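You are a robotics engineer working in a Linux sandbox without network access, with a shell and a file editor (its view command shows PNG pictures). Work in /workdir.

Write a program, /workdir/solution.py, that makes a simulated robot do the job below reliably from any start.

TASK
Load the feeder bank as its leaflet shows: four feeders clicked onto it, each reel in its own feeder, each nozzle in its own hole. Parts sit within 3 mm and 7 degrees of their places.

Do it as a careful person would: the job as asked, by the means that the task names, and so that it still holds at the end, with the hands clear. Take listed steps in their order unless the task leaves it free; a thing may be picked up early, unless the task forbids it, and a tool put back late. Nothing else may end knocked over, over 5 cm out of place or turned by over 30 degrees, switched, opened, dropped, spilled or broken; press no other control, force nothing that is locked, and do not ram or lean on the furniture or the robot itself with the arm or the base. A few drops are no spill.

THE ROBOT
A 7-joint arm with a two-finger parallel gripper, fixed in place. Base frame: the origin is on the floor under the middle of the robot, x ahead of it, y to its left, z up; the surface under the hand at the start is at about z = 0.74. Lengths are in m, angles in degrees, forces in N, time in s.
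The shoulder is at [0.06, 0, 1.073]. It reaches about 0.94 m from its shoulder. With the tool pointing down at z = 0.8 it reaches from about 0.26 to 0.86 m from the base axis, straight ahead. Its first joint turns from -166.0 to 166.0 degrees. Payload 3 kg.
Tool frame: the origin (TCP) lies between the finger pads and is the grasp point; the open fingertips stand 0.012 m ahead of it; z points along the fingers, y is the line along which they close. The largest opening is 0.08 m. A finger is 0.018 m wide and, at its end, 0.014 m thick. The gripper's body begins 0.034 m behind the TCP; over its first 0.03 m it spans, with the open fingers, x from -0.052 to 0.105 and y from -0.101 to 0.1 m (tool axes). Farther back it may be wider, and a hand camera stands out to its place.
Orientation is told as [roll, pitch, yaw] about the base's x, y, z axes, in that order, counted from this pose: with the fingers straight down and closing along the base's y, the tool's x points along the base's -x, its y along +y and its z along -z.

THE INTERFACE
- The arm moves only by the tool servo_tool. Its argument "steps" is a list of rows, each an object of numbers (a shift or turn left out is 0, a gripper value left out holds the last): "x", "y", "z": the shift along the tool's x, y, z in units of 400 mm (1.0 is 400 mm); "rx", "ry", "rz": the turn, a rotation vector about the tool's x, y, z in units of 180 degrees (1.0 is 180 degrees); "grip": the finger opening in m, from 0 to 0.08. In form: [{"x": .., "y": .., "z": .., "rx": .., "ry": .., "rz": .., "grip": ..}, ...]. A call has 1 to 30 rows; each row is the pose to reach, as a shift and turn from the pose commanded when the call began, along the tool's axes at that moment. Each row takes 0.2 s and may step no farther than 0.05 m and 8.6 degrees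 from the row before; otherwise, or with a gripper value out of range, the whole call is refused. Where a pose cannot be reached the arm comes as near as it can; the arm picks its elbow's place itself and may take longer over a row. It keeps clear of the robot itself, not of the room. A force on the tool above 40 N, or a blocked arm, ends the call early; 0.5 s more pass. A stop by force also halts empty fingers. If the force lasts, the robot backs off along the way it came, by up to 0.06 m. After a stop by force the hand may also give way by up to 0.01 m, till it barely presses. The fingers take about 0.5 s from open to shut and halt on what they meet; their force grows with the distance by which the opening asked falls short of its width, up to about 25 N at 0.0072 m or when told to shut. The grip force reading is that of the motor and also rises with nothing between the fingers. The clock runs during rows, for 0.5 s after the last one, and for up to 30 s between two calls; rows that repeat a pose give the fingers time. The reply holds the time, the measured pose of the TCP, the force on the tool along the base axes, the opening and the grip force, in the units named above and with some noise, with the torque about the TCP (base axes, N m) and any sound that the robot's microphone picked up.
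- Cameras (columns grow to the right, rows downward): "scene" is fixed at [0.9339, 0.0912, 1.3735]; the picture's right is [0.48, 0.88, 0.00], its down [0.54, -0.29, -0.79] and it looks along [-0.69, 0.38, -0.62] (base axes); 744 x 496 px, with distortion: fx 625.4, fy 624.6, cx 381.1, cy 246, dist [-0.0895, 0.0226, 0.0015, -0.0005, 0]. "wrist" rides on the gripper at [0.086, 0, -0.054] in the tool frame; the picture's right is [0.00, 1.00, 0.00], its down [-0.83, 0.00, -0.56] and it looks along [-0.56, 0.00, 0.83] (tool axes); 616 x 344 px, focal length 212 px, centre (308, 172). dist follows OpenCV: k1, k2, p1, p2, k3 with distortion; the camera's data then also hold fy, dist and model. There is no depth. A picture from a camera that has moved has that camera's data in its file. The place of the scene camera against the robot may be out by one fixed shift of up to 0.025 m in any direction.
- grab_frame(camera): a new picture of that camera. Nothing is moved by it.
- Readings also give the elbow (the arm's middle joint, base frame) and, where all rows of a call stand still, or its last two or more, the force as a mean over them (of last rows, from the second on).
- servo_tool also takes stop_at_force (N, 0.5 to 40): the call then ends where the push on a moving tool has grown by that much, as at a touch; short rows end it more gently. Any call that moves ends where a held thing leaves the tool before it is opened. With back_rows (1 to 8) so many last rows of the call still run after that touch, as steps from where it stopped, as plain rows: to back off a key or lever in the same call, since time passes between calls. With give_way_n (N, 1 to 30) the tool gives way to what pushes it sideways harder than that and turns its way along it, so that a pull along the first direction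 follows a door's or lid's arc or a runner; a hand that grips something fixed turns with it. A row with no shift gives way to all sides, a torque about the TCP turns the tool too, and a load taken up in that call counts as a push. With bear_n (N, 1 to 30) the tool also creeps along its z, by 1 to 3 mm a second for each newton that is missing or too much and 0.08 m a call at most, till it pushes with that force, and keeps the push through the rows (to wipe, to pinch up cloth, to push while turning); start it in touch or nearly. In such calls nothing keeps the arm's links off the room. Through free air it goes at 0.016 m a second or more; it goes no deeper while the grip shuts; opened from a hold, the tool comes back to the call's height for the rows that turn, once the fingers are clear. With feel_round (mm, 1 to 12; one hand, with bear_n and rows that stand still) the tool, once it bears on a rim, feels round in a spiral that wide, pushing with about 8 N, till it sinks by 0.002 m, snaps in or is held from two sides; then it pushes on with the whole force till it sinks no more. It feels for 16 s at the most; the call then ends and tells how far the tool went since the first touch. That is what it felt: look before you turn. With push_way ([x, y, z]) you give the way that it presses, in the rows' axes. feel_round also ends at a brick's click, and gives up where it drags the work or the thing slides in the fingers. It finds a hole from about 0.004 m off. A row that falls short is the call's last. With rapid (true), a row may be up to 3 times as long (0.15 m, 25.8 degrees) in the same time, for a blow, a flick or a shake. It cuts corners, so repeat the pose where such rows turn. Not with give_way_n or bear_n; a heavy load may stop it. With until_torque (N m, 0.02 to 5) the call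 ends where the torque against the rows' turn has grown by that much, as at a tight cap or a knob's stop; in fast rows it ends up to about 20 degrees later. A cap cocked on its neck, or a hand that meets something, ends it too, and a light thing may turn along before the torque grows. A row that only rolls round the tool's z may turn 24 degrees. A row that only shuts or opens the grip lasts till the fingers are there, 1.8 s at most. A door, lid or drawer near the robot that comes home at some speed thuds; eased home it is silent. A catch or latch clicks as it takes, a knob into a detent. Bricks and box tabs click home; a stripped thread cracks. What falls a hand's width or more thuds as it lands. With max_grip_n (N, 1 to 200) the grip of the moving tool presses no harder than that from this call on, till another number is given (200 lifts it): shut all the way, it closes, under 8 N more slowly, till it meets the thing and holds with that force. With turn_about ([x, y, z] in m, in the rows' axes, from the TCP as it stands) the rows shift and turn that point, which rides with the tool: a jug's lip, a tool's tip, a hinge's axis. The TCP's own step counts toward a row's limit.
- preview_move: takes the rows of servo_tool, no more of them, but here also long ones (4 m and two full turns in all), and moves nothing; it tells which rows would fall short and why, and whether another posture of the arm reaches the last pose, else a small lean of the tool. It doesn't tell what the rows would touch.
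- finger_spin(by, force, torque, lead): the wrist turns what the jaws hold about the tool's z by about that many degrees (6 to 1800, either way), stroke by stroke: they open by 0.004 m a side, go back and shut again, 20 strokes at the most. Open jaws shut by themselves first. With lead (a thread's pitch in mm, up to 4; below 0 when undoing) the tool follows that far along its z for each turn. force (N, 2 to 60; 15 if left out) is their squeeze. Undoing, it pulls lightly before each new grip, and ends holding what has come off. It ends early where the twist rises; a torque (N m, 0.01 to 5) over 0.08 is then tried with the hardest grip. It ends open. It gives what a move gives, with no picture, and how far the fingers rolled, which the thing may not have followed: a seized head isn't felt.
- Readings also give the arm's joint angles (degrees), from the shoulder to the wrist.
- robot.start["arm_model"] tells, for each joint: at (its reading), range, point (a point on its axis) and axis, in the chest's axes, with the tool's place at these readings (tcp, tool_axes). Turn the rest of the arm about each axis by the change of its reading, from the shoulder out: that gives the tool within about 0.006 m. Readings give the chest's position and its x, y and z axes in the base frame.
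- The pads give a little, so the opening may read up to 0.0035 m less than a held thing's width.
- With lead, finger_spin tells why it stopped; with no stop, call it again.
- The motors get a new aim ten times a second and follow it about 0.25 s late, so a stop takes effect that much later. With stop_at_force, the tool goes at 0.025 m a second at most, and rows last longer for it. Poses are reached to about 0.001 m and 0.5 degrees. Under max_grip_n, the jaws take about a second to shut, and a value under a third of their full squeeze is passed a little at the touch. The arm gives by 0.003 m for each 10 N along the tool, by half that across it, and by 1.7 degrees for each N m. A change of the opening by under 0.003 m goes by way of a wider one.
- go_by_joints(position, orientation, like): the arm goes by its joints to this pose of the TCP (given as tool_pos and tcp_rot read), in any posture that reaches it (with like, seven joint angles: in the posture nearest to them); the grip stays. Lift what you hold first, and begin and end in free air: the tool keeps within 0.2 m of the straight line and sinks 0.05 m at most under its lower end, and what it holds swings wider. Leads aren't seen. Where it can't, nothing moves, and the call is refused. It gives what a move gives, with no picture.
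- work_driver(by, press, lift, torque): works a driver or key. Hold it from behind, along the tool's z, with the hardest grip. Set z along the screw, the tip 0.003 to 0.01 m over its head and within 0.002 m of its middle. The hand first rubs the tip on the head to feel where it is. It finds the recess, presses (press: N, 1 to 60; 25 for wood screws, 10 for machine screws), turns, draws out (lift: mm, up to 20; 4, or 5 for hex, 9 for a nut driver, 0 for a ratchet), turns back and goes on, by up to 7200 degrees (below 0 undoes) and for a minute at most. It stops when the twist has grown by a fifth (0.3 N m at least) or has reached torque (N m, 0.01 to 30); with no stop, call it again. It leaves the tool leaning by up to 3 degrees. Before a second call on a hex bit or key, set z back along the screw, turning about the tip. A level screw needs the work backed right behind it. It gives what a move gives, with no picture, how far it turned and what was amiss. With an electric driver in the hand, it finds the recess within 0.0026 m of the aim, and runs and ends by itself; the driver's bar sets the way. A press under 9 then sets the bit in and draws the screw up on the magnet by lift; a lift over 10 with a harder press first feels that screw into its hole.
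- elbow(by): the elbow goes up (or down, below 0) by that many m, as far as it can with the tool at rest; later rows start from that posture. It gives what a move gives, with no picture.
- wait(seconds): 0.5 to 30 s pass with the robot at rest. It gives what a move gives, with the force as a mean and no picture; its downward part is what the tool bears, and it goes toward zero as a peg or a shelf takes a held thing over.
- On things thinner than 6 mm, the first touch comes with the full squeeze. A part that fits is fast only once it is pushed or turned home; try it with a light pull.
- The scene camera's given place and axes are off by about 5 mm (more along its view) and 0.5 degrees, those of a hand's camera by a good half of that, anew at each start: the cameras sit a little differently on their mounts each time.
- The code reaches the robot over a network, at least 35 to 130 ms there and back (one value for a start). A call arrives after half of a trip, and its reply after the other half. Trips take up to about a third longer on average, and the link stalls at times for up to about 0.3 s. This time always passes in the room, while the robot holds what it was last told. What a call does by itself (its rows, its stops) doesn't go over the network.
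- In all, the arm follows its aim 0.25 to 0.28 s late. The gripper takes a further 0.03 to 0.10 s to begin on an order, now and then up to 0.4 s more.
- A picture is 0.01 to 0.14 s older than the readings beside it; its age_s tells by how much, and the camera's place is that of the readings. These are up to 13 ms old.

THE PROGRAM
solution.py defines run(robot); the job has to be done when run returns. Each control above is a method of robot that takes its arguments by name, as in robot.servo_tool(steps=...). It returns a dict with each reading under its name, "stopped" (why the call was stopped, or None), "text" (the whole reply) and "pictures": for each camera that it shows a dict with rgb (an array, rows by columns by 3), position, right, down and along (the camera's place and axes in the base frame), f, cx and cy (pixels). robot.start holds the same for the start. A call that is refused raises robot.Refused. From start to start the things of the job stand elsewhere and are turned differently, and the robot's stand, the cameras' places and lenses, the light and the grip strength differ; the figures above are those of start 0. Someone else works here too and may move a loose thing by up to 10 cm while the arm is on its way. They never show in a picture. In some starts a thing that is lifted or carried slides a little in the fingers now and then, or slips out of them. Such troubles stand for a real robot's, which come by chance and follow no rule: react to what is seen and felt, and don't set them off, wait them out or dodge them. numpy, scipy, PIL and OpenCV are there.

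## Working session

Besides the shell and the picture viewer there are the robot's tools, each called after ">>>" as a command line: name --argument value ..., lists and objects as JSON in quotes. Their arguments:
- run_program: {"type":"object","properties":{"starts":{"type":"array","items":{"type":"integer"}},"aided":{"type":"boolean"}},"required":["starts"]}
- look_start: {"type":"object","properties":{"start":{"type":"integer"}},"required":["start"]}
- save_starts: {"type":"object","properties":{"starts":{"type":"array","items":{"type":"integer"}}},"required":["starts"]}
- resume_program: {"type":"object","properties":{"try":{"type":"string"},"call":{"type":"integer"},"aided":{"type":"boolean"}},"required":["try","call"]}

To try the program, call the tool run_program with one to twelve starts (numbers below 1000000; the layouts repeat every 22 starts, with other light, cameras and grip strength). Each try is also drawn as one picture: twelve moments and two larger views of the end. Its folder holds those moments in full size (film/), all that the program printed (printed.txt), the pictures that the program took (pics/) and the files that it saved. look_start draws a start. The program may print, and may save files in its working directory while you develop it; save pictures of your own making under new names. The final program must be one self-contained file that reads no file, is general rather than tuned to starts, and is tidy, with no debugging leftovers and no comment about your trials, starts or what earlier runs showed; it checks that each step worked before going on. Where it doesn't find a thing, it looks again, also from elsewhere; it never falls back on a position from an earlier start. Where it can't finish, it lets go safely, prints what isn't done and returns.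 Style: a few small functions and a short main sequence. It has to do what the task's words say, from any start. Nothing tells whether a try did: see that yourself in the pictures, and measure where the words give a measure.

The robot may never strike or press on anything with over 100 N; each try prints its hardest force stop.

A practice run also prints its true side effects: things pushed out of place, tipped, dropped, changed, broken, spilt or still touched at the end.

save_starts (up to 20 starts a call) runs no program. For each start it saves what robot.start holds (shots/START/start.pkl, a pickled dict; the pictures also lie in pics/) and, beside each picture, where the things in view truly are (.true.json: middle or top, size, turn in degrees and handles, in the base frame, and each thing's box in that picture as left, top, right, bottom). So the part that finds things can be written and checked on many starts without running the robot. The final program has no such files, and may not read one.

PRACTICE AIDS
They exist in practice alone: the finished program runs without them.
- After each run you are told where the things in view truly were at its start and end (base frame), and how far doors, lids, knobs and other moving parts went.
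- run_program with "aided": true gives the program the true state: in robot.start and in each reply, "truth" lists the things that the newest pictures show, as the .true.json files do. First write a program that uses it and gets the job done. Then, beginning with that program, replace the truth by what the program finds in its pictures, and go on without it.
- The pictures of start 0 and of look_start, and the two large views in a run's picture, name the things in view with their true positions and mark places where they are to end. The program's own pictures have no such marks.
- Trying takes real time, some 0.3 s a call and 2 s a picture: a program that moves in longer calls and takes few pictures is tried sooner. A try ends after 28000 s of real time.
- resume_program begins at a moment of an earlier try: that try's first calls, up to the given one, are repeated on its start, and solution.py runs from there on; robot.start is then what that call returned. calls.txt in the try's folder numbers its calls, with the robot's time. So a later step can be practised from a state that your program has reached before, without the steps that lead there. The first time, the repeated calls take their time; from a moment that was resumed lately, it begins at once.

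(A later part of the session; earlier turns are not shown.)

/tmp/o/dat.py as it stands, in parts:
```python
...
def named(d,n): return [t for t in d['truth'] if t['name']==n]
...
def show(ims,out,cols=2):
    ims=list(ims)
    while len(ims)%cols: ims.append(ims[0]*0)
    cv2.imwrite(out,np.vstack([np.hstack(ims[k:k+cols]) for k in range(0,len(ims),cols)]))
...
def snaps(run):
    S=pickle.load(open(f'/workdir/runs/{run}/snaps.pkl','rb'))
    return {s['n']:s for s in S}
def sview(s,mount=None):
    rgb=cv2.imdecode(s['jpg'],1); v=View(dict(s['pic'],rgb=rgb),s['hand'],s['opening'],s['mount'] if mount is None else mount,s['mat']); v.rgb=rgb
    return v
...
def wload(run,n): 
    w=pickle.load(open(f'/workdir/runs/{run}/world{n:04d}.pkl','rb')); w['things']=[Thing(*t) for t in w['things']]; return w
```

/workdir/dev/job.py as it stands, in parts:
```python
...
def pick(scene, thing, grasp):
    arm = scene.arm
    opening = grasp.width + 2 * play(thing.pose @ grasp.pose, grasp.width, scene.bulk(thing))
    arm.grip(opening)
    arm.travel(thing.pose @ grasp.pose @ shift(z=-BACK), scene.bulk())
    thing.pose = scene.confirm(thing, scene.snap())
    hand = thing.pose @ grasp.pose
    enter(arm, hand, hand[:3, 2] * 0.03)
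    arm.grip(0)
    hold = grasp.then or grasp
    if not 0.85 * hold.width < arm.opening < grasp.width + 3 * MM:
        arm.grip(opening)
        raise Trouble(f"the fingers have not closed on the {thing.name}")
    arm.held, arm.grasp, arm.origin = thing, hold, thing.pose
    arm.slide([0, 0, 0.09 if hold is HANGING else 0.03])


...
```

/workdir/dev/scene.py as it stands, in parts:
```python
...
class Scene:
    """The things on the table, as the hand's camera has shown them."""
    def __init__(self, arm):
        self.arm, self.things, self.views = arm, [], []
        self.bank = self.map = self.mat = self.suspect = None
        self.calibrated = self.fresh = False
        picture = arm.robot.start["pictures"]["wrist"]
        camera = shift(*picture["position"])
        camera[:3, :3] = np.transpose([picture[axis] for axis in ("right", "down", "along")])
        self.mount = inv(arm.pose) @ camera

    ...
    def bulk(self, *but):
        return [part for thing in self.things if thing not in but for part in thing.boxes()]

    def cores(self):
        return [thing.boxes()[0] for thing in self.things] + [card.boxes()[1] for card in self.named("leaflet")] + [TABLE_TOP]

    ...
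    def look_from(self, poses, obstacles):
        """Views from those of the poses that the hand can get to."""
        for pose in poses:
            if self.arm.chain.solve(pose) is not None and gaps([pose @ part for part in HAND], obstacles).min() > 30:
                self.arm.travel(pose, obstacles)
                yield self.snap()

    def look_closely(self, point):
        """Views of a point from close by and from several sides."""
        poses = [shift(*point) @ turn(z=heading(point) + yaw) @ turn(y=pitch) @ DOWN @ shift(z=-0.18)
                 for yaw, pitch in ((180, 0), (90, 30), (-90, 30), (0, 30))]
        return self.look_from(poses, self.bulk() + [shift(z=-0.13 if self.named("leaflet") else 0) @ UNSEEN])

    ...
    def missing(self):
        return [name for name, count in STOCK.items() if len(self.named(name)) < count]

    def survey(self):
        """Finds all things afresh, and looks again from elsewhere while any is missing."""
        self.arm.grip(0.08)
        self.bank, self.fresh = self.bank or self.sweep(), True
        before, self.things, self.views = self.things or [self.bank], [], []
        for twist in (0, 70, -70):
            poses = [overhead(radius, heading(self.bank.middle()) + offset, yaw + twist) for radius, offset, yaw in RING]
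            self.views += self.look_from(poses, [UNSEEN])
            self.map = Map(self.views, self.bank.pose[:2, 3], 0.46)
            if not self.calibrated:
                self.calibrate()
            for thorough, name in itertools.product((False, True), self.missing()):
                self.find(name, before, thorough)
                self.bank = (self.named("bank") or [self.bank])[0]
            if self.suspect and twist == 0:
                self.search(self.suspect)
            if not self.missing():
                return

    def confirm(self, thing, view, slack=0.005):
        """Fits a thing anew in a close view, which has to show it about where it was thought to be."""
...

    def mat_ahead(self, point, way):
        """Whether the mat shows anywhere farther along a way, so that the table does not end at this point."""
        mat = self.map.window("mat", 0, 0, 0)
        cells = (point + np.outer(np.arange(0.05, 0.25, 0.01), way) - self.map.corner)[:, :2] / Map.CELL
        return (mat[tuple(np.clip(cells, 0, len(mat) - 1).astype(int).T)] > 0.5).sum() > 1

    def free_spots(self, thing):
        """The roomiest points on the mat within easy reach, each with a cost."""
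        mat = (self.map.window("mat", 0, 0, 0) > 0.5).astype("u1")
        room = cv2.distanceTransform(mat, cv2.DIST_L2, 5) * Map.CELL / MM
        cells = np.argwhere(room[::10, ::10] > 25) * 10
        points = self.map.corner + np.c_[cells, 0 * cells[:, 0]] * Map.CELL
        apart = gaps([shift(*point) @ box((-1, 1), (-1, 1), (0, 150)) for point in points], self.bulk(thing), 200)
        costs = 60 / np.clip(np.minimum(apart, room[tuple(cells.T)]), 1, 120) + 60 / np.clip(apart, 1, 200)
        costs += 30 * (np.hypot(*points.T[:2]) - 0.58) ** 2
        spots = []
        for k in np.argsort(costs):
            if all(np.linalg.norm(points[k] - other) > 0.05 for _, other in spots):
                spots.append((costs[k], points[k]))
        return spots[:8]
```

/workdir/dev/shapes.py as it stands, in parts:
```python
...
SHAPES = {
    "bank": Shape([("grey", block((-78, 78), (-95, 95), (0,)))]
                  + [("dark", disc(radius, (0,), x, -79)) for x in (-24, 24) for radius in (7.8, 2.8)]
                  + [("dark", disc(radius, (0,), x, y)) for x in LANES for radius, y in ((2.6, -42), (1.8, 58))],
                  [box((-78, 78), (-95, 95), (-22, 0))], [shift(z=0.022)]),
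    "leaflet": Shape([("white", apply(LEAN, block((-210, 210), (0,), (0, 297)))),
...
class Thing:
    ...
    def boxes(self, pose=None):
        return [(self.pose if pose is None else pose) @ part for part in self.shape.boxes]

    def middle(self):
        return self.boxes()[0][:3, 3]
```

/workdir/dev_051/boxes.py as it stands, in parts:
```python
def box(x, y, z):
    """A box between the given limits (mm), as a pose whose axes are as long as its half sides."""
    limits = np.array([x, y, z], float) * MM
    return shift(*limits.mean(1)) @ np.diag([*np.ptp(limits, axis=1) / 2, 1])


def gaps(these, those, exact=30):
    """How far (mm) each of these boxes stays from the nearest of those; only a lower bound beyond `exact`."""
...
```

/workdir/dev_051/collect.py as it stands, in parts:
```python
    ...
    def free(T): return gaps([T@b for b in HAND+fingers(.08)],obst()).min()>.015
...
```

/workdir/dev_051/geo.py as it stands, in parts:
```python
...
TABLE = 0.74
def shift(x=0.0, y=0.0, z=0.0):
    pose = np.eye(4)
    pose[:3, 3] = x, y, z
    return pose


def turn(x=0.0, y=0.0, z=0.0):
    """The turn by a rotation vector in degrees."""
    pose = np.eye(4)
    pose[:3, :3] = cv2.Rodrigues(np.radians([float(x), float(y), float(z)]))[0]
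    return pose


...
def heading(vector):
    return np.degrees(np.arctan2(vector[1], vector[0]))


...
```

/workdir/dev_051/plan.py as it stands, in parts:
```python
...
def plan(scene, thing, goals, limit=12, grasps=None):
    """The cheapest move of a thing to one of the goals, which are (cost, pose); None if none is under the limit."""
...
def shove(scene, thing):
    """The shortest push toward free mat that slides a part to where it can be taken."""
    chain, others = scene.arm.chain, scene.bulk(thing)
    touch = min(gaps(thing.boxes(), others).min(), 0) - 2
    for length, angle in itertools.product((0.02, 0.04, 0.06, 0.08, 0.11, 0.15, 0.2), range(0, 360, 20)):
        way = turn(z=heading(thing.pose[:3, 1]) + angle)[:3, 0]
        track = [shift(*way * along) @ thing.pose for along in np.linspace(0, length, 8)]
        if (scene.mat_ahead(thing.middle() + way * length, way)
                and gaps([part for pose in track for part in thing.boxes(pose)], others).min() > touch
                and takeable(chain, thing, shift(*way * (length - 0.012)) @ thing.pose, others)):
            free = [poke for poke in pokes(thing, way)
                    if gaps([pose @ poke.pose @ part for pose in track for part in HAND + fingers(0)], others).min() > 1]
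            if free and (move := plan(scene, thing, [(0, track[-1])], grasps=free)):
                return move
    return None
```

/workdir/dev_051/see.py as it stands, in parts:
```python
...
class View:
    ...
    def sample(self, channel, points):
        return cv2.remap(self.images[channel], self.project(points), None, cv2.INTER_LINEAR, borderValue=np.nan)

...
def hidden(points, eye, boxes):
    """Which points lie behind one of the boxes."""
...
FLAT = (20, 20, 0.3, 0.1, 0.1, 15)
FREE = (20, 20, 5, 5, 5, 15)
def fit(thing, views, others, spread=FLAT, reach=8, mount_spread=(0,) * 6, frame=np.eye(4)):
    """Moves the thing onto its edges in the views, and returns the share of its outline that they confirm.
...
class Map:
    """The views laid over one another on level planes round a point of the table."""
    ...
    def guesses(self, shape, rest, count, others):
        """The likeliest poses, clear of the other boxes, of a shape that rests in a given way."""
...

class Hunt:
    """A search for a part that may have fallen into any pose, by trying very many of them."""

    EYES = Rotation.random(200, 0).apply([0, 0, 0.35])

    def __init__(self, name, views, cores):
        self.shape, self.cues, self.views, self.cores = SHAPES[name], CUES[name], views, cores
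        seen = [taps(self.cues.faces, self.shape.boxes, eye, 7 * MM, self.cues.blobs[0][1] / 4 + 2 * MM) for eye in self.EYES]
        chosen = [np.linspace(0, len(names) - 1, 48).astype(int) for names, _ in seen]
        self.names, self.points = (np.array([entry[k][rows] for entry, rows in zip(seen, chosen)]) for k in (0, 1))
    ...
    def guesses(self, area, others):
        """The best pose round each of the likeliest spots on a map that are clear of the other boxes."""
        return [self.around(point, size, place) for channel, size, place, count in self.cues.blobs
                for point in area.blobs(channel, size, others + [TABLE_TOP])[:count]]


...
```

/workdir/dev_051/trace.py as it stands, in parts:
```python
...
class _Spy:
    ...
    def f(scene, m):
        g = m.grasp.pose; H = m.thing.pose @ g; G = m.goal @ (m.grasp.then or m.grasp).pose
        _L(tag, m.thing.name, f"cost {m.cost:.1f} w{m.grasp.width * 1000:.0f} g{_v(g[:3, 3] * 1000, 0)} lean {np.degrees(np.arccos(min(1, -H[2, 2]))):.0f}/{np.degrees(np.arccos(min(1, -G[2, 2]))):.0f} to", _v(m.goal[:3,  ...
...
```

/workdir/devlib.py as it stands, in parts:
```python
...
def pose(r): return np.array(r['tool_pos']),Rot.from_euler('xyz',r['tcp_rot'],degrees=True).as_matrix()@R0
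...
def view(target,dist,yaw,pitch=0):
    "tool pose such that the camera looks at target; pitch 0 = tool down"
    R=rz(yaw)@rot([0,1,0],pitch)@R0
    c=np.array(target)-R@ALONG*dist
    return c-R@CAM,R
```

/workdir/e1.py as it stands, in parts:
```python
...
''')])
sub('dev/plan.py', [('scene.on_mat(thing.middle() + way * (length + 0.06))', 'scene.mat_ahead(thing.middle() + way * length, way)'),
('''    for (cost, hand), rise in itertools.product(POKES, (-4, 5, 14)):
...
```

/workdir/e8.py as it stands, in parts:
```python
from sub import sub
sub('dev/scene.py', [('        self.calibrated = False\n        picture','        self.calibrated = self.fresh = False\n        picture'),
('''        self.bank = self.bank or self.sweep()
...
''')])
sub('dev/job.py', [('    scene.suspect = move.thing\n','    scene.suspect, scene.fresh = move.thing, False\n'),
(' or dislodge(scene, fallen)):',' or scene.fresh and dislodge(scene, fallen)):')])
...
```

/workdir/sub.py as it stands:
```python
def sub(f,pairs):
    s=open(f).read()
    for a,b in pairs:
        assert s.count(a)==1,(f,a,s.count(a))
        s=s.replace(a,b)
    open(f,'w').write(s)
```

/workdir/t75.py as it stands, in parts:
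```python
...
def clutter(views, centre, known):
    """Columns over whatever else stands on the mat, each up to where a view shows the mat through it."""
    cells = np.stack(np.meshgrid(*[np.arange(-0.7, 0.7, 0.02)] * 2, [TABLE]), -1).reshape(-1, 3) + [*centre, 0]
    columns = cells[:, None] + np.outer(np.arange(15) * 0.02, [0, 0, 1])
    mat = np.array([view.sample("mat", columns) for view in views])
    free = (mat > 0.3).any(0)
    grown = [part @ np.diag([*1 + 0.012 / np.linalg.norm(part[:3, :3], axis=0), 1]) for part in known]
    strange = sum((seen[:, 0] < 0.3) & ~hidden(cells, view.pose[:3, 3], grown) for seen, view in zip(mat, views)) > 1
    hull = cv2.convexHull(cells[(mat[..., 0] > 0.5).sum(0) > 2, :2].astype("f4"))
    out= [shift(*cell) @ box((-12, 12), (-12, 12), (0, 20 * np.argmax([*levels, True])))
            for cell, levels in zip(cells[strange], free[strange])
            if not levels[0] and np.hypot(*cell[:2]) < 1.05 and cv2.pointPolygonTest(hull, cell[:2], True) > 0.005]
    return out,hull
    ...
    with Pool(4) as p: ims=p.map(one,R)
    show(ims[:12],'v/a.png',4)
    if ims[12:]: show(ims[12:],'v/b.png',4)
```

View /workdir/v/a.png

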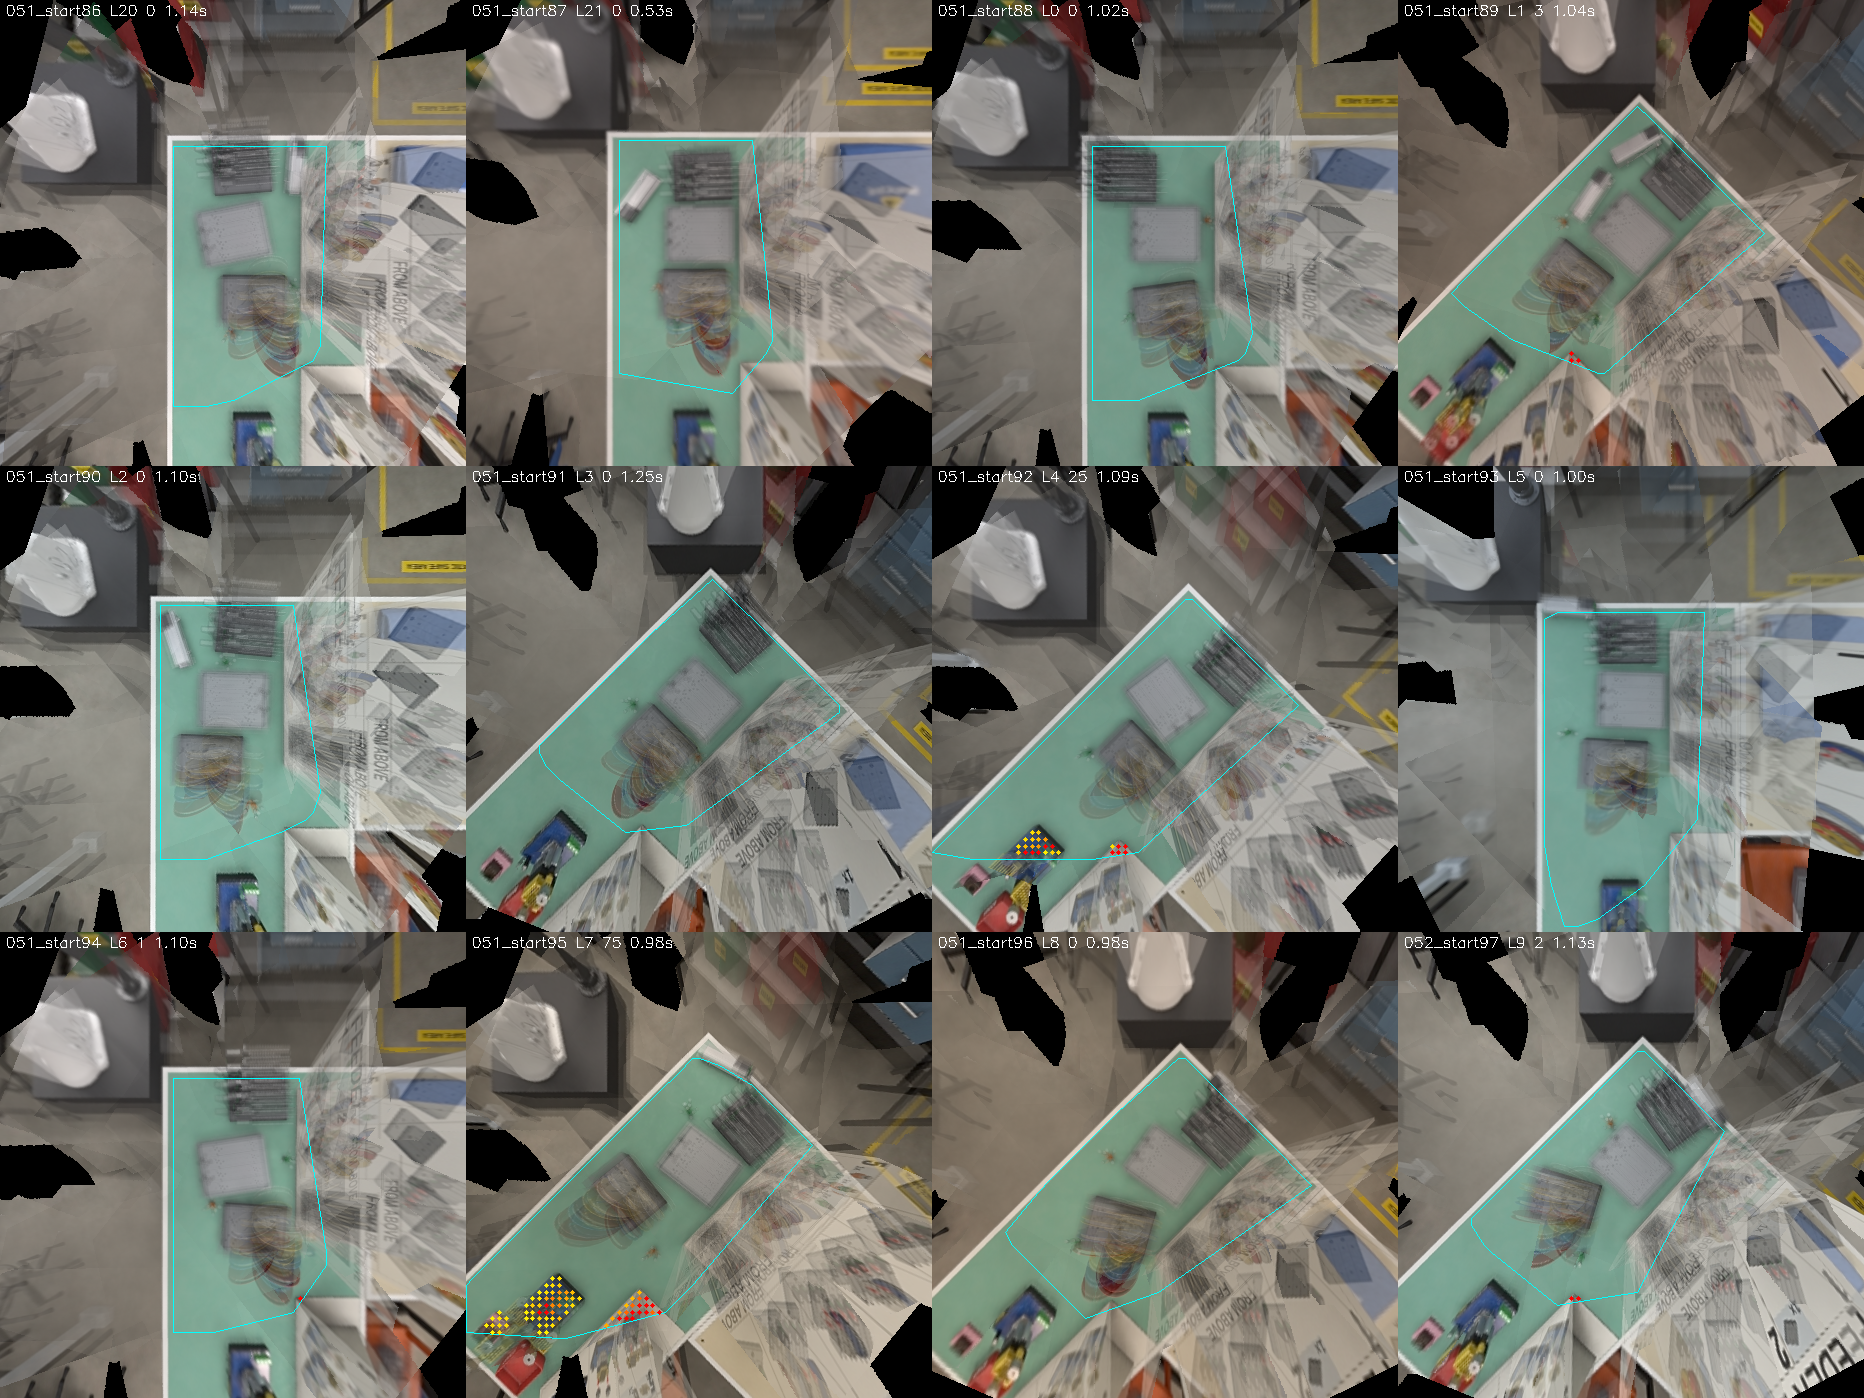

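View /workdir/v/b.png

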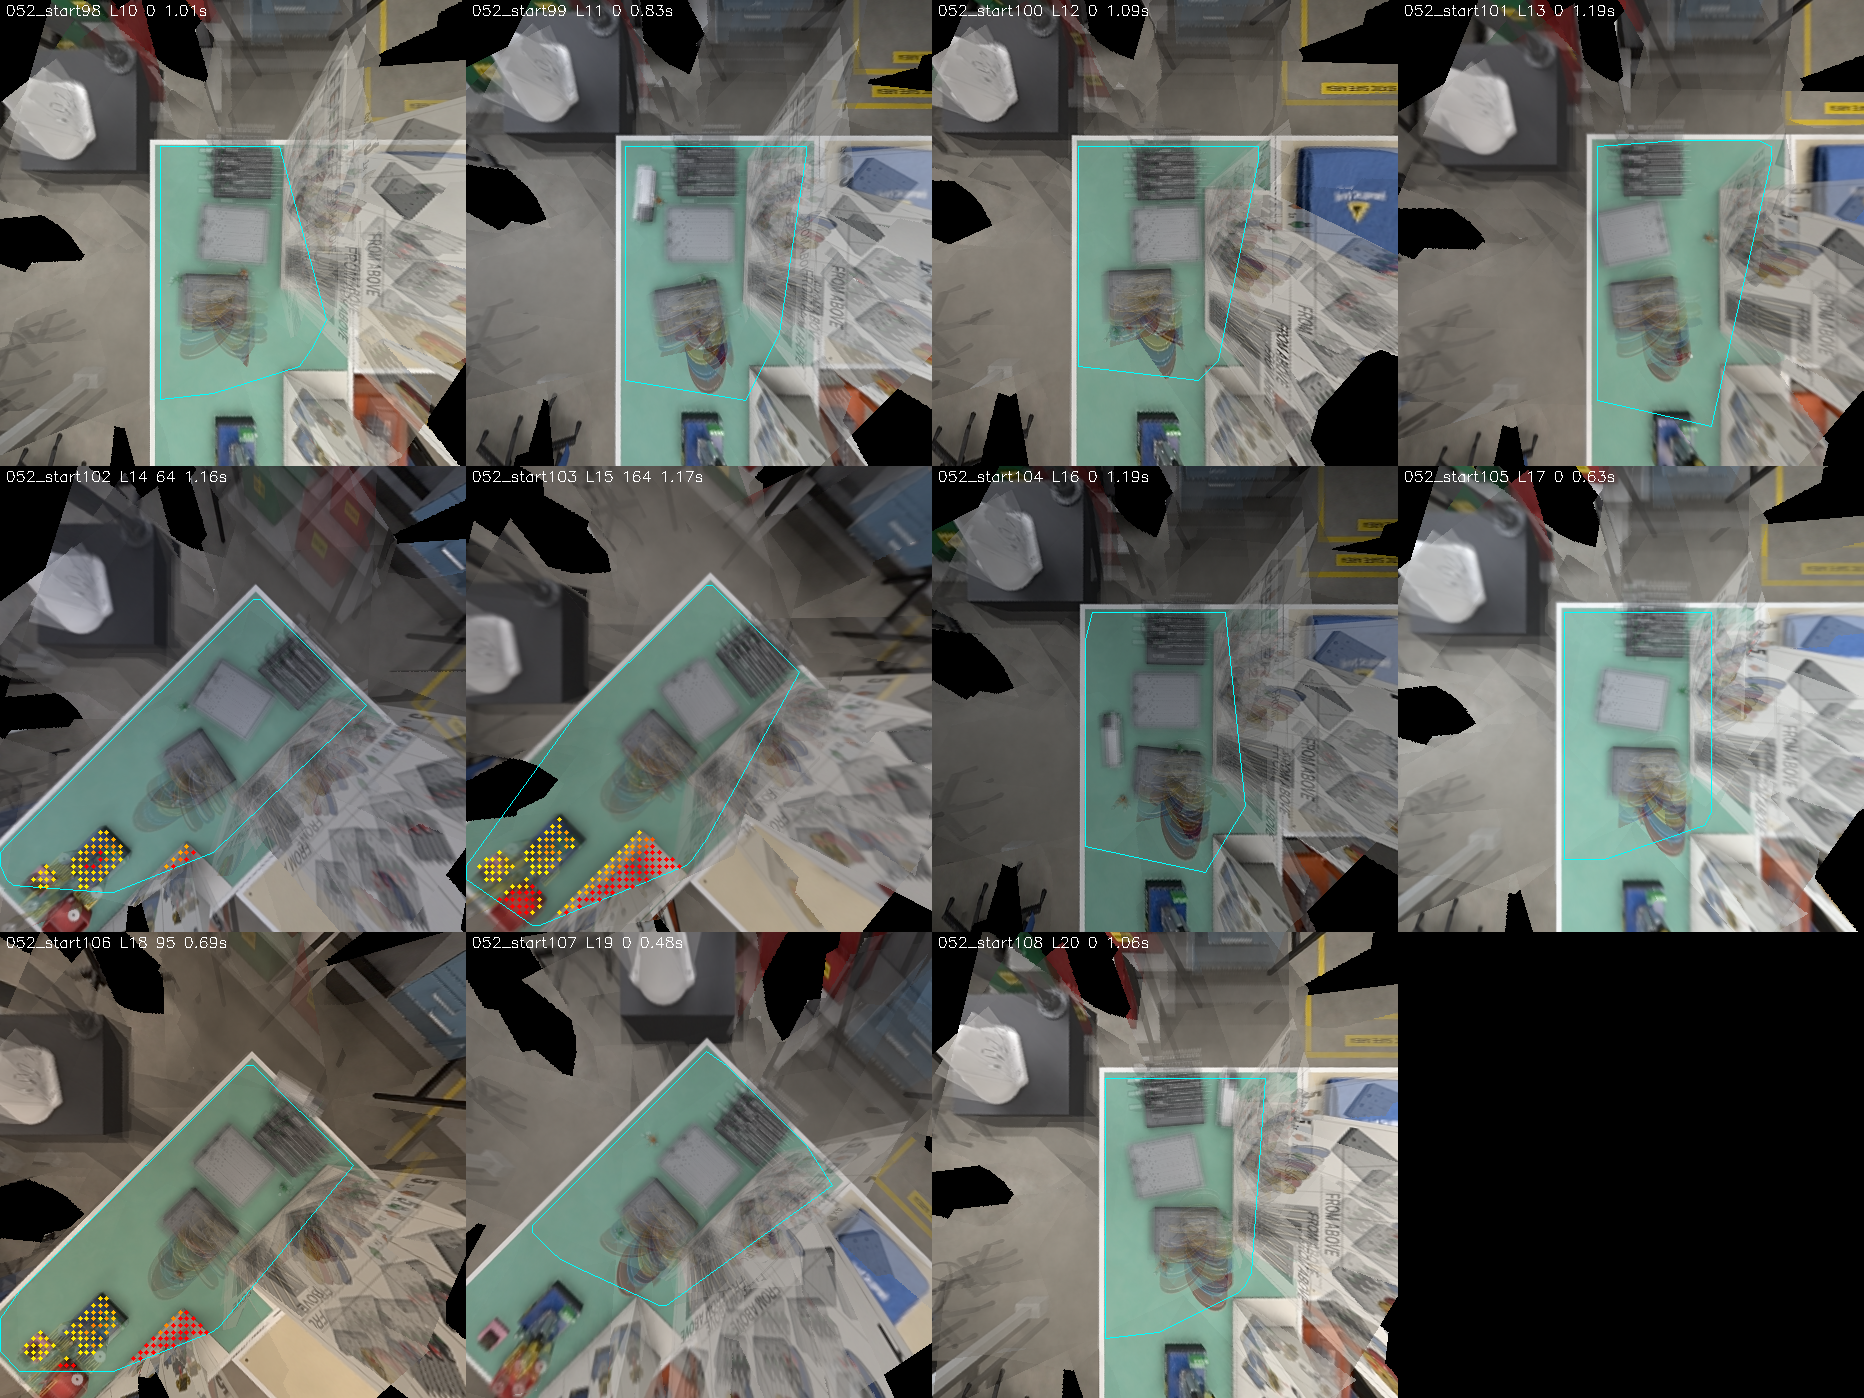

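```bash
cd /workdir; python3 - <<'E'
from sub import sub
sub('t75.py',[('''    strange = sum((seen[:, 0] < 0.3) & ~hidden(cells, view.pose[:3, 3], grown) for seen, view in zip(mat, views)) > 1
    hull = cv2.convexHull(cells[(mat[..., 0] > 0.5).sum(0) > 2, :2].astype("f4"))
''','''    strange = sum((seen[:, 0] < 0.3) & ~hidden(cells, view.pose[:3, 3], grown) for seen, view in zip(mat, views)) > 0
    bare = ndimage.binary_opening(free[:, 0].reshape(70, 70), np.ones((2, 2)))
    patches = ndimage.label(ndimage.binary_dilation(bare, iterations=3))[0] * bare
    hull = cv2.boxPoints(cv2.minAreaRect(cells[patches.ravel() == np.bincount(patches[bare]).argmax(), :2].astype("f4")))[:,None]
'''),('Pool(4)','Pool(2)'),("show(ims[:12],'v/a.png',4)","ims=[cv2.resize(i,None,fx=.7,fy=.7,interpolation=cv2.INTER_AREA) for i in ims]; show(ims,'v/a.png',6)")])
E
python3 t75.py '051_*' '052_*'
```

```text
(no output)
```

View /workdir/v/a.png

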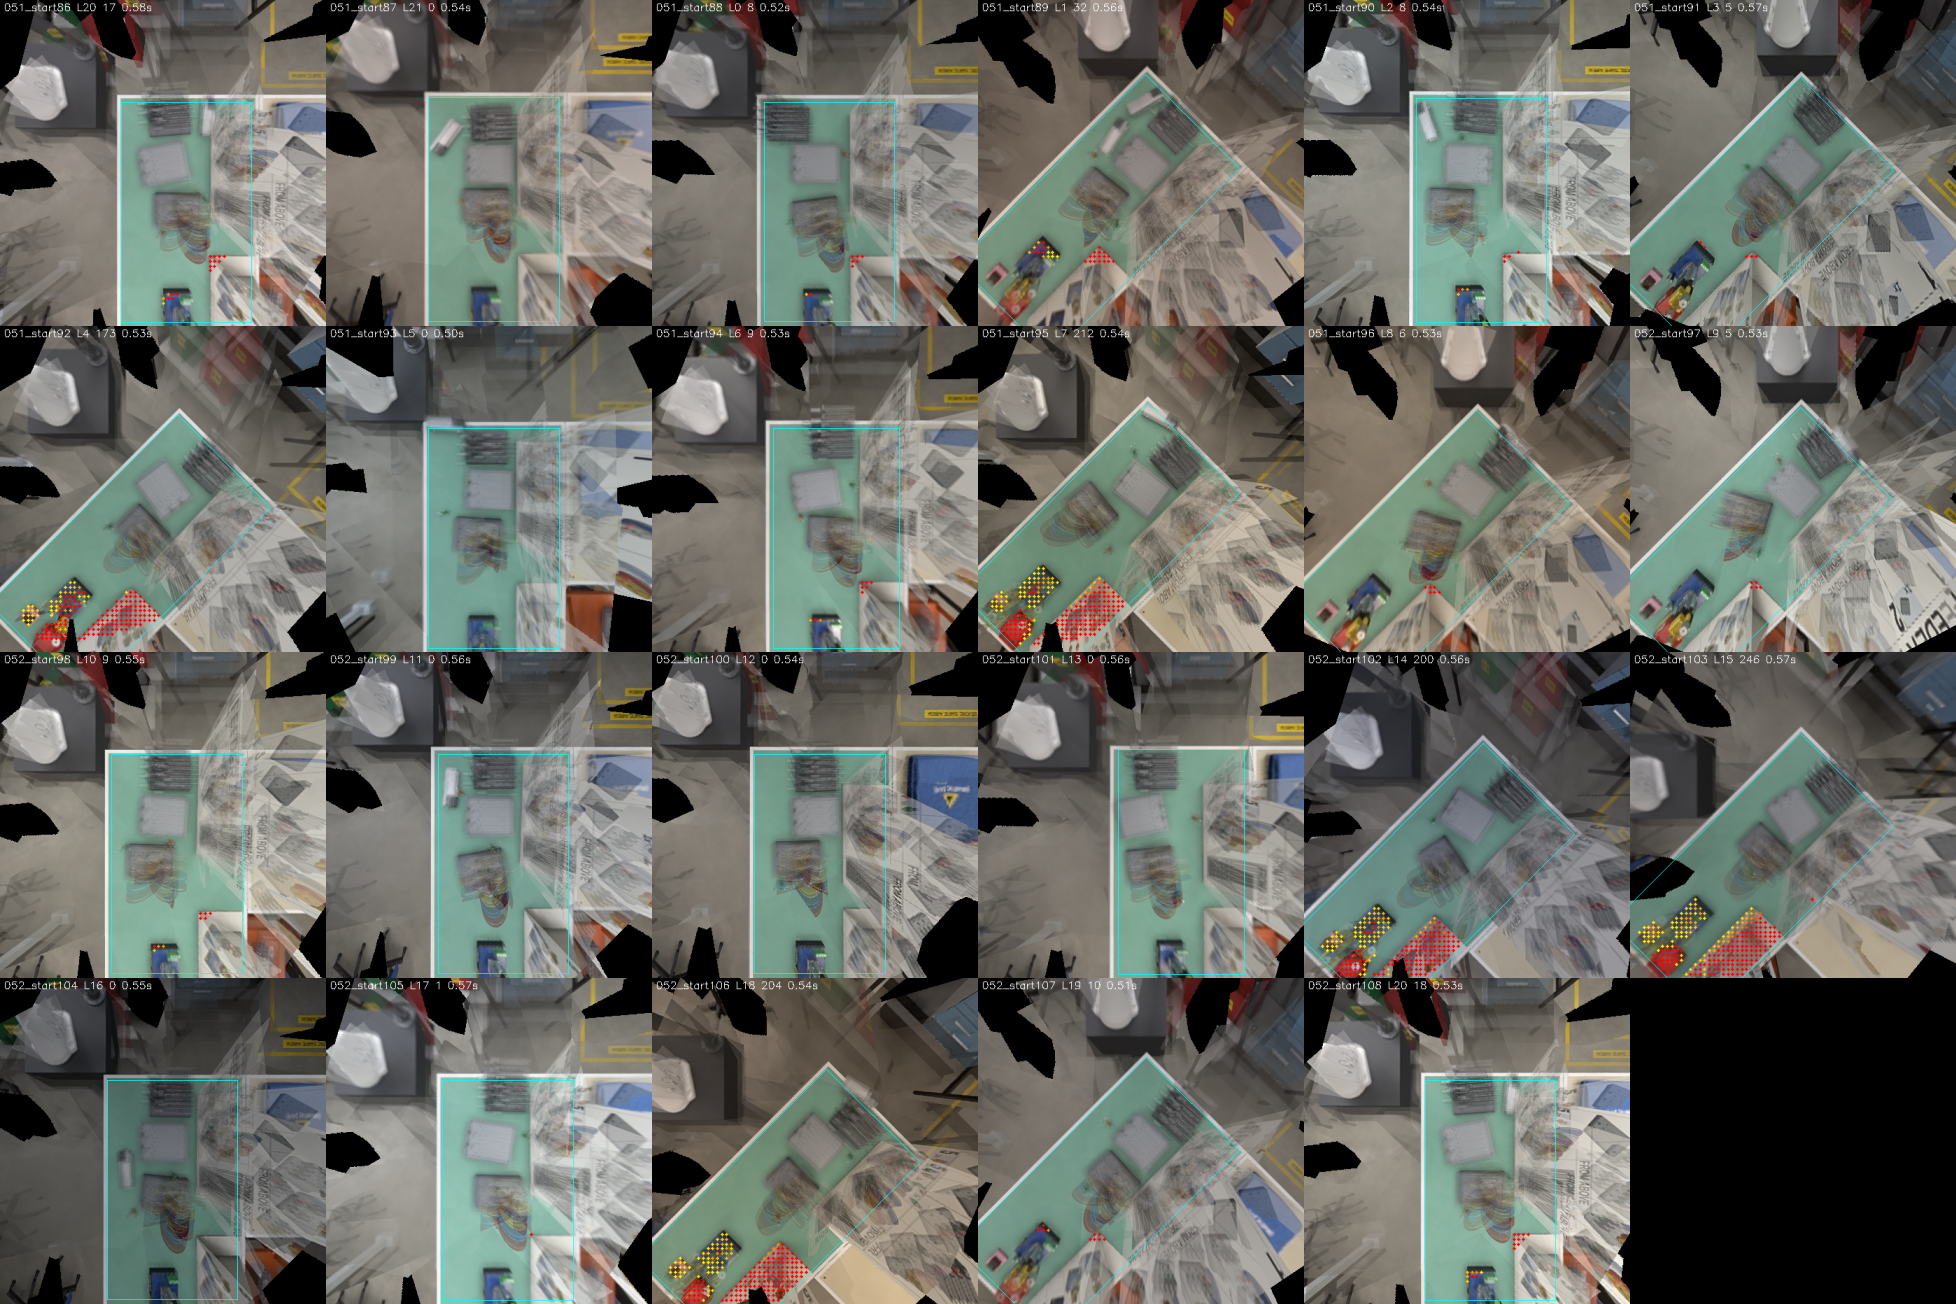

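```bash
cd /workdir; cp -r dev dev_055; python3 - <<'E'
from sub import sub
import re
sub('dev/see.py',[('''class Hunt:
''','''class Bench:
    """The mat's outline, and columns over what stands on it besides the known boxes, up to where a view sees past."""

    STEPS = np.arange(-35, 35) * 0.02

    def __init__(self, views, centre, known):
        cells = np.stack(np.meshgrid(self.STEPS, self.STEPS, TABLE), -1).reshape(-1, 3) + [*centre, 0]
        mat = np.array([view.sample("mat", cells[:, None] + np.outer(range(15), [0, 0, 0.02])) for view in views])
        free = (mat > 0.3).any(0)
        bare = self.patches(free[:, 0])
        labels = ndimage.label(ndimage.binary_dilation(bare, iterations=3))[0] * bare
        largest = cells[labels.ravel() == np.bincount(labels[bare], minlength=1).argmax()]
        self.corners = cv2.boxPoints(cv2.minAreaRect(largest[:, :2].astype("f4")))
        grown = [part @ np.diag([*1 + 0.012 / np.linalg.norm(part[:3, :3], axis=0), 1]) for part in known]
        strange = np.any([(seen[:, 0] < 0.3) & ~hidden(cells, view.pose[:3, 3], grown) for seen, view in zip(mat, views)], 0)
        taken = self.patches(strange & ~free[:, 0] & [self.inset(cell) > 0.01 for cell in cells]).ravel()
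        self.clutter = [shift(*cell) @ box((-15, 15), (-15, 15), (0, 20 * np.argmax([*levels, True]) + 10))
                        for cell, levels in zip(cells[taken], free[taken]) if np.hypot(*cell[:2]) < 1.1]

    def patches(self, mask):
        """The mask as a grid, without its specks."""
        return ndimage.binary_opening(mask.reshape(len(self.STEPS), -1), np.ones((2, 2)))

    def inset(self, point):
        """How far inside the mat's edge a point lies."""
        return cv2.pointPolygonTest(self.corners, point[:2], True)


class Hunt:
''')])
s=open('dev/scene.py').read()
a=s.index('    def mat_ahead'); b=s.index('    def free_spots')
open('dev/scene.py','w').write(s[:a]+s[b:])
sub('dev/scene.py',[('self.bank = self.map = self.mat = self.suspect = None','self.bank = self.bench = self.map = self.mat = self.suspect = None'),
('''    def cores(self):''','''    def obstacles(self, *but):
        return self.bulk(*but) + (self.bench.clutter if self.bench else [])

    def cores(self):'''),
('return self.look_from(poses, self.bulk() + [','return self.look_from(poses, self.obstacles() + ['),
('''            if not self.missing():
                return
''','''            if not self.missing():
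                break
        self.bench = Bench(self.views, self.bank.pose[:2, 3], self.bulk() + self.bank.boxes())
'''),
('for point in points], self.bulk(thing), 200)','for point in points], self.obstacles(thing), 200)')])
for f in('dev/plan.py','dev/job.py'):
    s=open(f).read(); open(f,'w').write(s.replace('scene.bulk(','scene.obstacles('))
sub('dev/plan.py',[('scene.mat_ahead(thing.middle() + way * length, way)','scene.bench.inset(thing.middle() + way * length) > min(0.06, scene.bench.inset(thing.middle()) + length / 2)')])
E
cat t9.py; grep -n "obstacles(" dev/job.py dev/plan.py | cut -c1-170
```

```text
# kinematic dry run on stored worlds
from dat import *
warnings.simplefilter('ignore')
import dat
class Fake:
    Refused=KeyError
    def __init__(s,start): s.start=start; s.T=tool_of(start); s.q=start['joint angles']; s.w=.08; s.n=0; s.heard=''; s.width=0; s.top=0
    def rep(s):
        s.n+=1; h,s.heard=s.heard,''
        return {'tool_pos':s.T[:3,3],'tcp_rot':Rotation.from_matrix((s.T@DOWN)[:3,:3]).as_euler('xyz',degrees=True),'gripper_width':s.w,'force':[0,0,0],'joint angles':s.q,'stopped':None,'text':h}
    def go_by_joints(s,position,orientation,like): s.T=tool_of({'tool_pos':position,'tcp_rot':orientation}); s.q=like; s.top=max(s.top,position[2]); return s.rep()
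    def servo_tool(s,steps,**k):
        r=steps[-1]
        if 'grip' in r: s.w=r['grip'] or s.width
        if 'stop_at_force' in k: s.T=shift(z=-.004)@s.T
        else: s.T=s.T@shift(*[.4*r.get(a,0) for a in 'xyz'])
        return s.rep()
class M:
    CELL=Map.CELL
    def window(s,*a): return s.mat
class Off(Scene):
    def snap(s): return None
    def confirm(s,t,v,slack=0): return t.pose
    def survey(s): s.fresh=True
dat.regard=lambda *a:None
def desc(m):
    g=m.grasp.pose; H=m.thing.pose@g; G=m.goal@(m.grasp.then or m.grasp).pose
    return f"{m.thing.name[:3]}{m.thing.kind[0]} c{m.cost:.1f} w{m.grasp.width*1000:.0f} g{np.round(g[:3,3]*1000).astype(int).tolist()} lean{np.degrees(np.arccos(min(1,-H[2,2]))):.0f}/{np.degrees(np.arccos(min(1,-G[2,2]))):.0f}".replace(', ',',')
def dry(f,verbose=False):
    w=pickle.load(open(f,'rb')); R=Fake(w['start']); s=Off(Arm(R)); s.things=[Thing(*t) for t in w['things']]; s.bank=s.named('bank')[0]
    s.map=M(); s.map.mat=w['mat']; s.map.corner=w['corner']; log=[]; t0=[time.time()]; T0=time.time()
    def wrap(f0,tag):
        def f(scene,m):
            R.width=(m.grasp.then or m.grasp).width; dt=time.time()-t0[0]; R.top=0; d=desc(m)
            try: f0(scene,m)
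            finally:
                if verbose or tag or m.cost>2.5 or dt>5: log.append(tag+d+f' {dt:.0f}s h{R.top:.2f}')
                t0[0]=time.time()
        return f
    dat.mount=wrap(mount,''); dat.set_aside=wrap(set_aside,'ASIDE '); dat.prop_up=wrap(prop_up,'PROP '); dat.push=wrap(push,'PUSH ')
    done=set()
    try:
        s.suspect=None; s.arm.travel(overhead(.6,heading(s.bank.middle())),[UNSEEN])
        free_nozzles(s)
        for i in range(10):
            for again in range(3):
                try: i in seated(s) or fill(s,i); break
                except Trouble as e:
                    if s.fresh: raise
                    s.fresh=True
        log.append('press '+' '.join((lambda m:'none' if m is None else f'{m.cost:.1f}')(plan(s,t,[(0,t.pose)],grasps=PRESSES[t.kind])) for t in s.things if t.kind in PRESSES))
        s.arm.clicks=3
    except Trouble as e: log.append(f'TROUBLE {e}')
    print(f[-6:-4],f'{time.time()-T0:.0f}s {R.n} calls',*log,sep='\n    ',flush=True)
if __name__=='__main__':
    for f in sorted(glob.glob('v/w??.pkl'))[int(sys.argv[1])::2]:
        if len(sys.argv)<3 or f[-6:-4] in sys.argv[2:]: dry(f,len(sys.argv)>2)
dev/job.py:16:    opening = grasp.width + 2 * play(thing.pose @ grasp.pose, grasp.width, scene.obstacles(thing))
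dev/job.py:18:    arm.travel(thing.pose @ grasp.pose @ shift(z=-BACK), scene.obstacles())
dev/job.py:46:    arm.travel(shift(z=HOVER) @ goal @ arm.grasp.pose, scene.obstacles(arm.held))
dev/job.py:87:    arm.grip(arm.grasp.width + 2 * max(play(arm.pose, arm.grasp.width, scene.obstacles(thing)), 1.6 * MM))
dev/job.py:137:    arm.travel(hand @ shift(z=-BACK), scene.obstacles())
dev/job.py:181:    if takeable(scene.arm.chain, thing, thing.pose, scene.obstacles(thing, *near)):
dev/job.py:221:            arm.travel(hand @ shift(z=-0.03), scene.obstacles())
dev/job.py:246:        if arm.held and effort(arm.chain, arm.origin, arm.grasp, scene.obstacles(arm.held)) < np.inf:
dev/job.py:257:        arm.travel(overhead(0.55, heading(arm.pose[:3, 3])), scene.obstacles() or [UNSEEN])
dev/plan.py:101:    chain, others, best = scene.arm.chain, scene.obstacles(thing), None
dev/plan.py:130:    chain, others = scene.arm.chain, scene.obstacles(thing)
dev/plan.py:181:    chain, others = scene.arm.chain, scene.obstacles(thing)
```

```bash
cd /workdir; grep -h "SURVEY" runs/0[3-9]*/log.txt | grep -o "missing \[[^]]*\]" | sort | uniq -c; cat > t76.py <<'E'
from dat import *
run='055_start119'; S=snaps(run); w=wload(run,483); V=[sview(s) for k,s in S.items() if 430<k<=483]; print(len(V))
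sc=Scene.__new__(Scene); sc.things=w['things']; sc.bank=sc.named('bank')[0]
for n in(6,18):
    sc.views=V[:n]; sc.map=Map(sc.views,sc.bank.pose[:2,3],.46); sh=SHAPES['feeder']
    for P in sc.map.guesses(sh,sh.rests[0],6,sc.cores())+[shift(.488,-.104,TABLE)@turn(z=y)@sh.rests[0] for y in(120,300,30,210)]:
        t=Thing('feeder',P); m=t.middle()*1000; fit(t,sc.views,sc.bulk(),FREE); print(n,m,round(heading(P[:3,0])),t.middle()*1000,round(heading(t.pose[:3,0])),round(t.support,2),t.in_view)
E
python3 t76.py
```

```text
      2 missing ['feeder stand']
     37 missing ['feeder']
      4 missing ['reel stand', 'feeder']
      1 missing ['reel stand']
      3 missing ['yellow reel']
    265 missing []
18
6 [200.07 284.47 815.5 ] -13 [187.81 282.57 817.26] -10 0.25 101
6 [200.07 284.47 815.5 ] 167 [189.43 296.45 817.11] 169 0.22 157
6 [ 227.07 -243.53  815.5 ] -167 [ 241.5  -252.55  813.72] -168 0.23 75
6 [ 197.07 -246.53  815.5 ] -167 [ 195.52 -254.57  815.73] -168 0.18 63
6 [ 275.07 -240.53  815.5 ] -167 [ 274.64 -251.43  815.61] -168 0.11 81
6 [ 164.07 -249.53  815.5 ] -167 [ 161.62 -255.22  815.88] -167 0.11 91
6 [ 488.  -104.   815.5] 120 [ 485.74 -105.16  814.88] 121 0.41 896
6 [ 488.  -104.   815.5] -60 [ 484.92 -105.15  814.86] -58 0.31 1079
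6 [ 488.  -104.   815.5] 30 [ 487.22 -103.73  812.79] 27 0.14 951
6 [ 488.  -104.   815.5] -150 [ 483.57 -104.63  816.25] -152 0.15 893
18 [188.07 317.47 815.5 ] 154 [193.31 317.27 815.74] 153 0.16 1057
18 [479.07 -99.53 815.5 ] -167 [ 476.58 -100.23  816.15] -171 0.19 2701
18 [209.07 278.47 815.5 ] 26 [216.45 275.95 822.44] 37 0.12 865
18 [185.07 293.47 815.5 ] -90 [181.03 296.07 815.81] -93 0.12 1298
18 [269.07 470.47 815.5 ] 167 [271.08 470.68 815.73] 165 0.1 1425
18 [167.07 341.47 815.5 ] 77 [172.47 329.   816.22] 60 0.17 482
18 [ 488.  -104.   815.5] 120 [ 485.71 -105.12  815.2 ] 121 0.41 2388
18 [ 488.  -104.   815.5] -60 [ 485.34 -105.    814.91] -61 0.29 3115
18 [ 488.  -104.   815.5] 30 [ 485.04 -108.05  808.65] 14 0.12 2770
18 [ 488.  -104.   815.5] -150 [ 479.24 -100.08  809.61] -170 0.16 2767
```

```bash
cd /workdir; grep "SURVEY.*missing \[[^]]*stand" runs/0[3-9]*/log.txt | cut -c1-120; grep -h "SURVEY" runs/05*/log.txt | grep -o "\(fees\|rees\|leal\):[0-9.]*" | sort | awk -F: '{c[$1]++; if(c[$1]<=10) printf "%s ", $0}'
```

```text
runs/039_start74/log.txt: 214  352.2 SURVEY 18 views; missing ['reel stand'] cpu169 banb:0.81 leal:0.64 fees:0.57 feef:0
runs/039_start82/log.txt: 223  360.1 SURVEY 18 views; missing ['reel stand', 'feeder'] cpu349 banb:0.78 leal:0.62 fees:0
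runs/039_start82/log.txt: 365  714.5 SURVEY 18 views; missing ['reel stand', 'feeder'] cpu895 banb:0.80 leal:0.60 fees:0
runs/048_start82/log.txt: 246  406.7 SURVEY 22 views; missing ['feeder stand'] cpu306 banb:0.79 leal:0.75 rees:0.69 feef
runs/049_start85/log.txt: 199  333.2 SURVEY 22 views; missing ['feeder stand'] cpu143 banb:0.87 leal:0.74 rees:0.69 feef
runs/055_start114/log.txt: 377  684.5 SURVEY 21 views; missing ['reel stand', 'feeder'] cpu384 banb:0.72 leal:0.74 feef:
runs/055_start114/log.txt: 738 1455.7 SURVEY 21 views; missing ['reel stand', 'feeder'] cpu1008 banb:0.74 leal:0.74 feef
fees:0.42 fees:0.43 fees:0.43 fees:0.48 fees:0.50 fees:0.50 fees:0.51 fees:0.52 fees:0.52 fees:0.52 leal:0.61 leal:0.63 leal:0.64 leal:0.64 leal:0.65 leal:0.65 leal:0.65 leal:0.65 leal:0.65 leal:0.66 rees:0.49 rees:0.50 rees:0.50 rees:0.51 rees:0.53 rees:0.53 rees:0.54 rees:0.54 rees:0.54 rees:0.54 
```

```bash
cd /workdir; cat > t77.py <<'E'
from dat import *
for run,n0,a,n,name in(('055_start114',241,305,377,'reel stand'),('049_start85',0,0,199,'feeder stand'),('048_start82',0,0,246,'feeder stand')):
    S=snaps(run); ns=[int(f[-8:-4]) for f in sorted(glob.glob(f'runs/{run}/world*.pkl'))]; n0=max(k for k in ns if k<n)
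    w0=wload(run,n0); w=wload(run,n); V=[sview(s) for k,s in S.items() if a<k<=n][-22:]
    P=[t.pose for t in w0['things'] if t.name==name][0]; bulk=[b for t in w['things'] for b in t.boxes()]
    print(run,P[:3,3]*1000,heading(P[:3,0]),[(t['centre'],t['yaw']) for k,s in S.items() if k<=n for t in s['truth'] if t['name']==name][-1])
    for m in(6,22):
        t=Thing(name,P); fit(t,V[:m],bulk,FLAT); print(' ',m,t.pose[:3,3]*1000,heading(t.pose[:3,0]),t.support,t.in_view,sorted((round(gaps(t.boxes()[:1],o.boxes()[:1+(o.name=='leaflet')])[0]),o.name) for o in w['things'])[:2])
E
python3 t77.py
```

```text
055_start114 [575.86 366.73 763.08] 134.836868740212 ([0.576, 0.367, 0.751], -45.0)
  6 [575.94 367.05 763.12] 134.8804689778018 0.5429673508769285 544 [(-13, 'feeder stand'), (6, 'orange nozzle')]
  22 [576.29 366.69 763.25] 134.78872381972053 0.5240777736014693 1372 [(-13, 'feeder stand'), (6, 'orange nozzle')]
049_start85 [506.76 261.72 753.  ] 138.55863269742088 ([0.507, 0.262, 0.746], -41.0)
  6 [506.74 261.67 752.99] 138.5620951132704 0.671101970191317 420 [(-4, 'feeder'), (-1, 'feeder')]
  22 [507.02 261.76 752.96] 138.59208289499185 0.6701495199503538 1384 [(-4, 'feeder'), (-1, 'feeder')]
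048_start82 [282.19 492.23 753.08] 179.04458222366827 ([0.282, 0.492, 0.746], -1.0)
  6 [283.17 492.26 753.09] 179.07643412451344 0.5859460655670472 486 [(-5, 'feeder'), (-1, 'feeder')]
  22 [282.51 492.43 752.91] 179.013233134722 0.5944712427759431 1598 [(-5, 'feeder'), (-1, 'feeder')]
```

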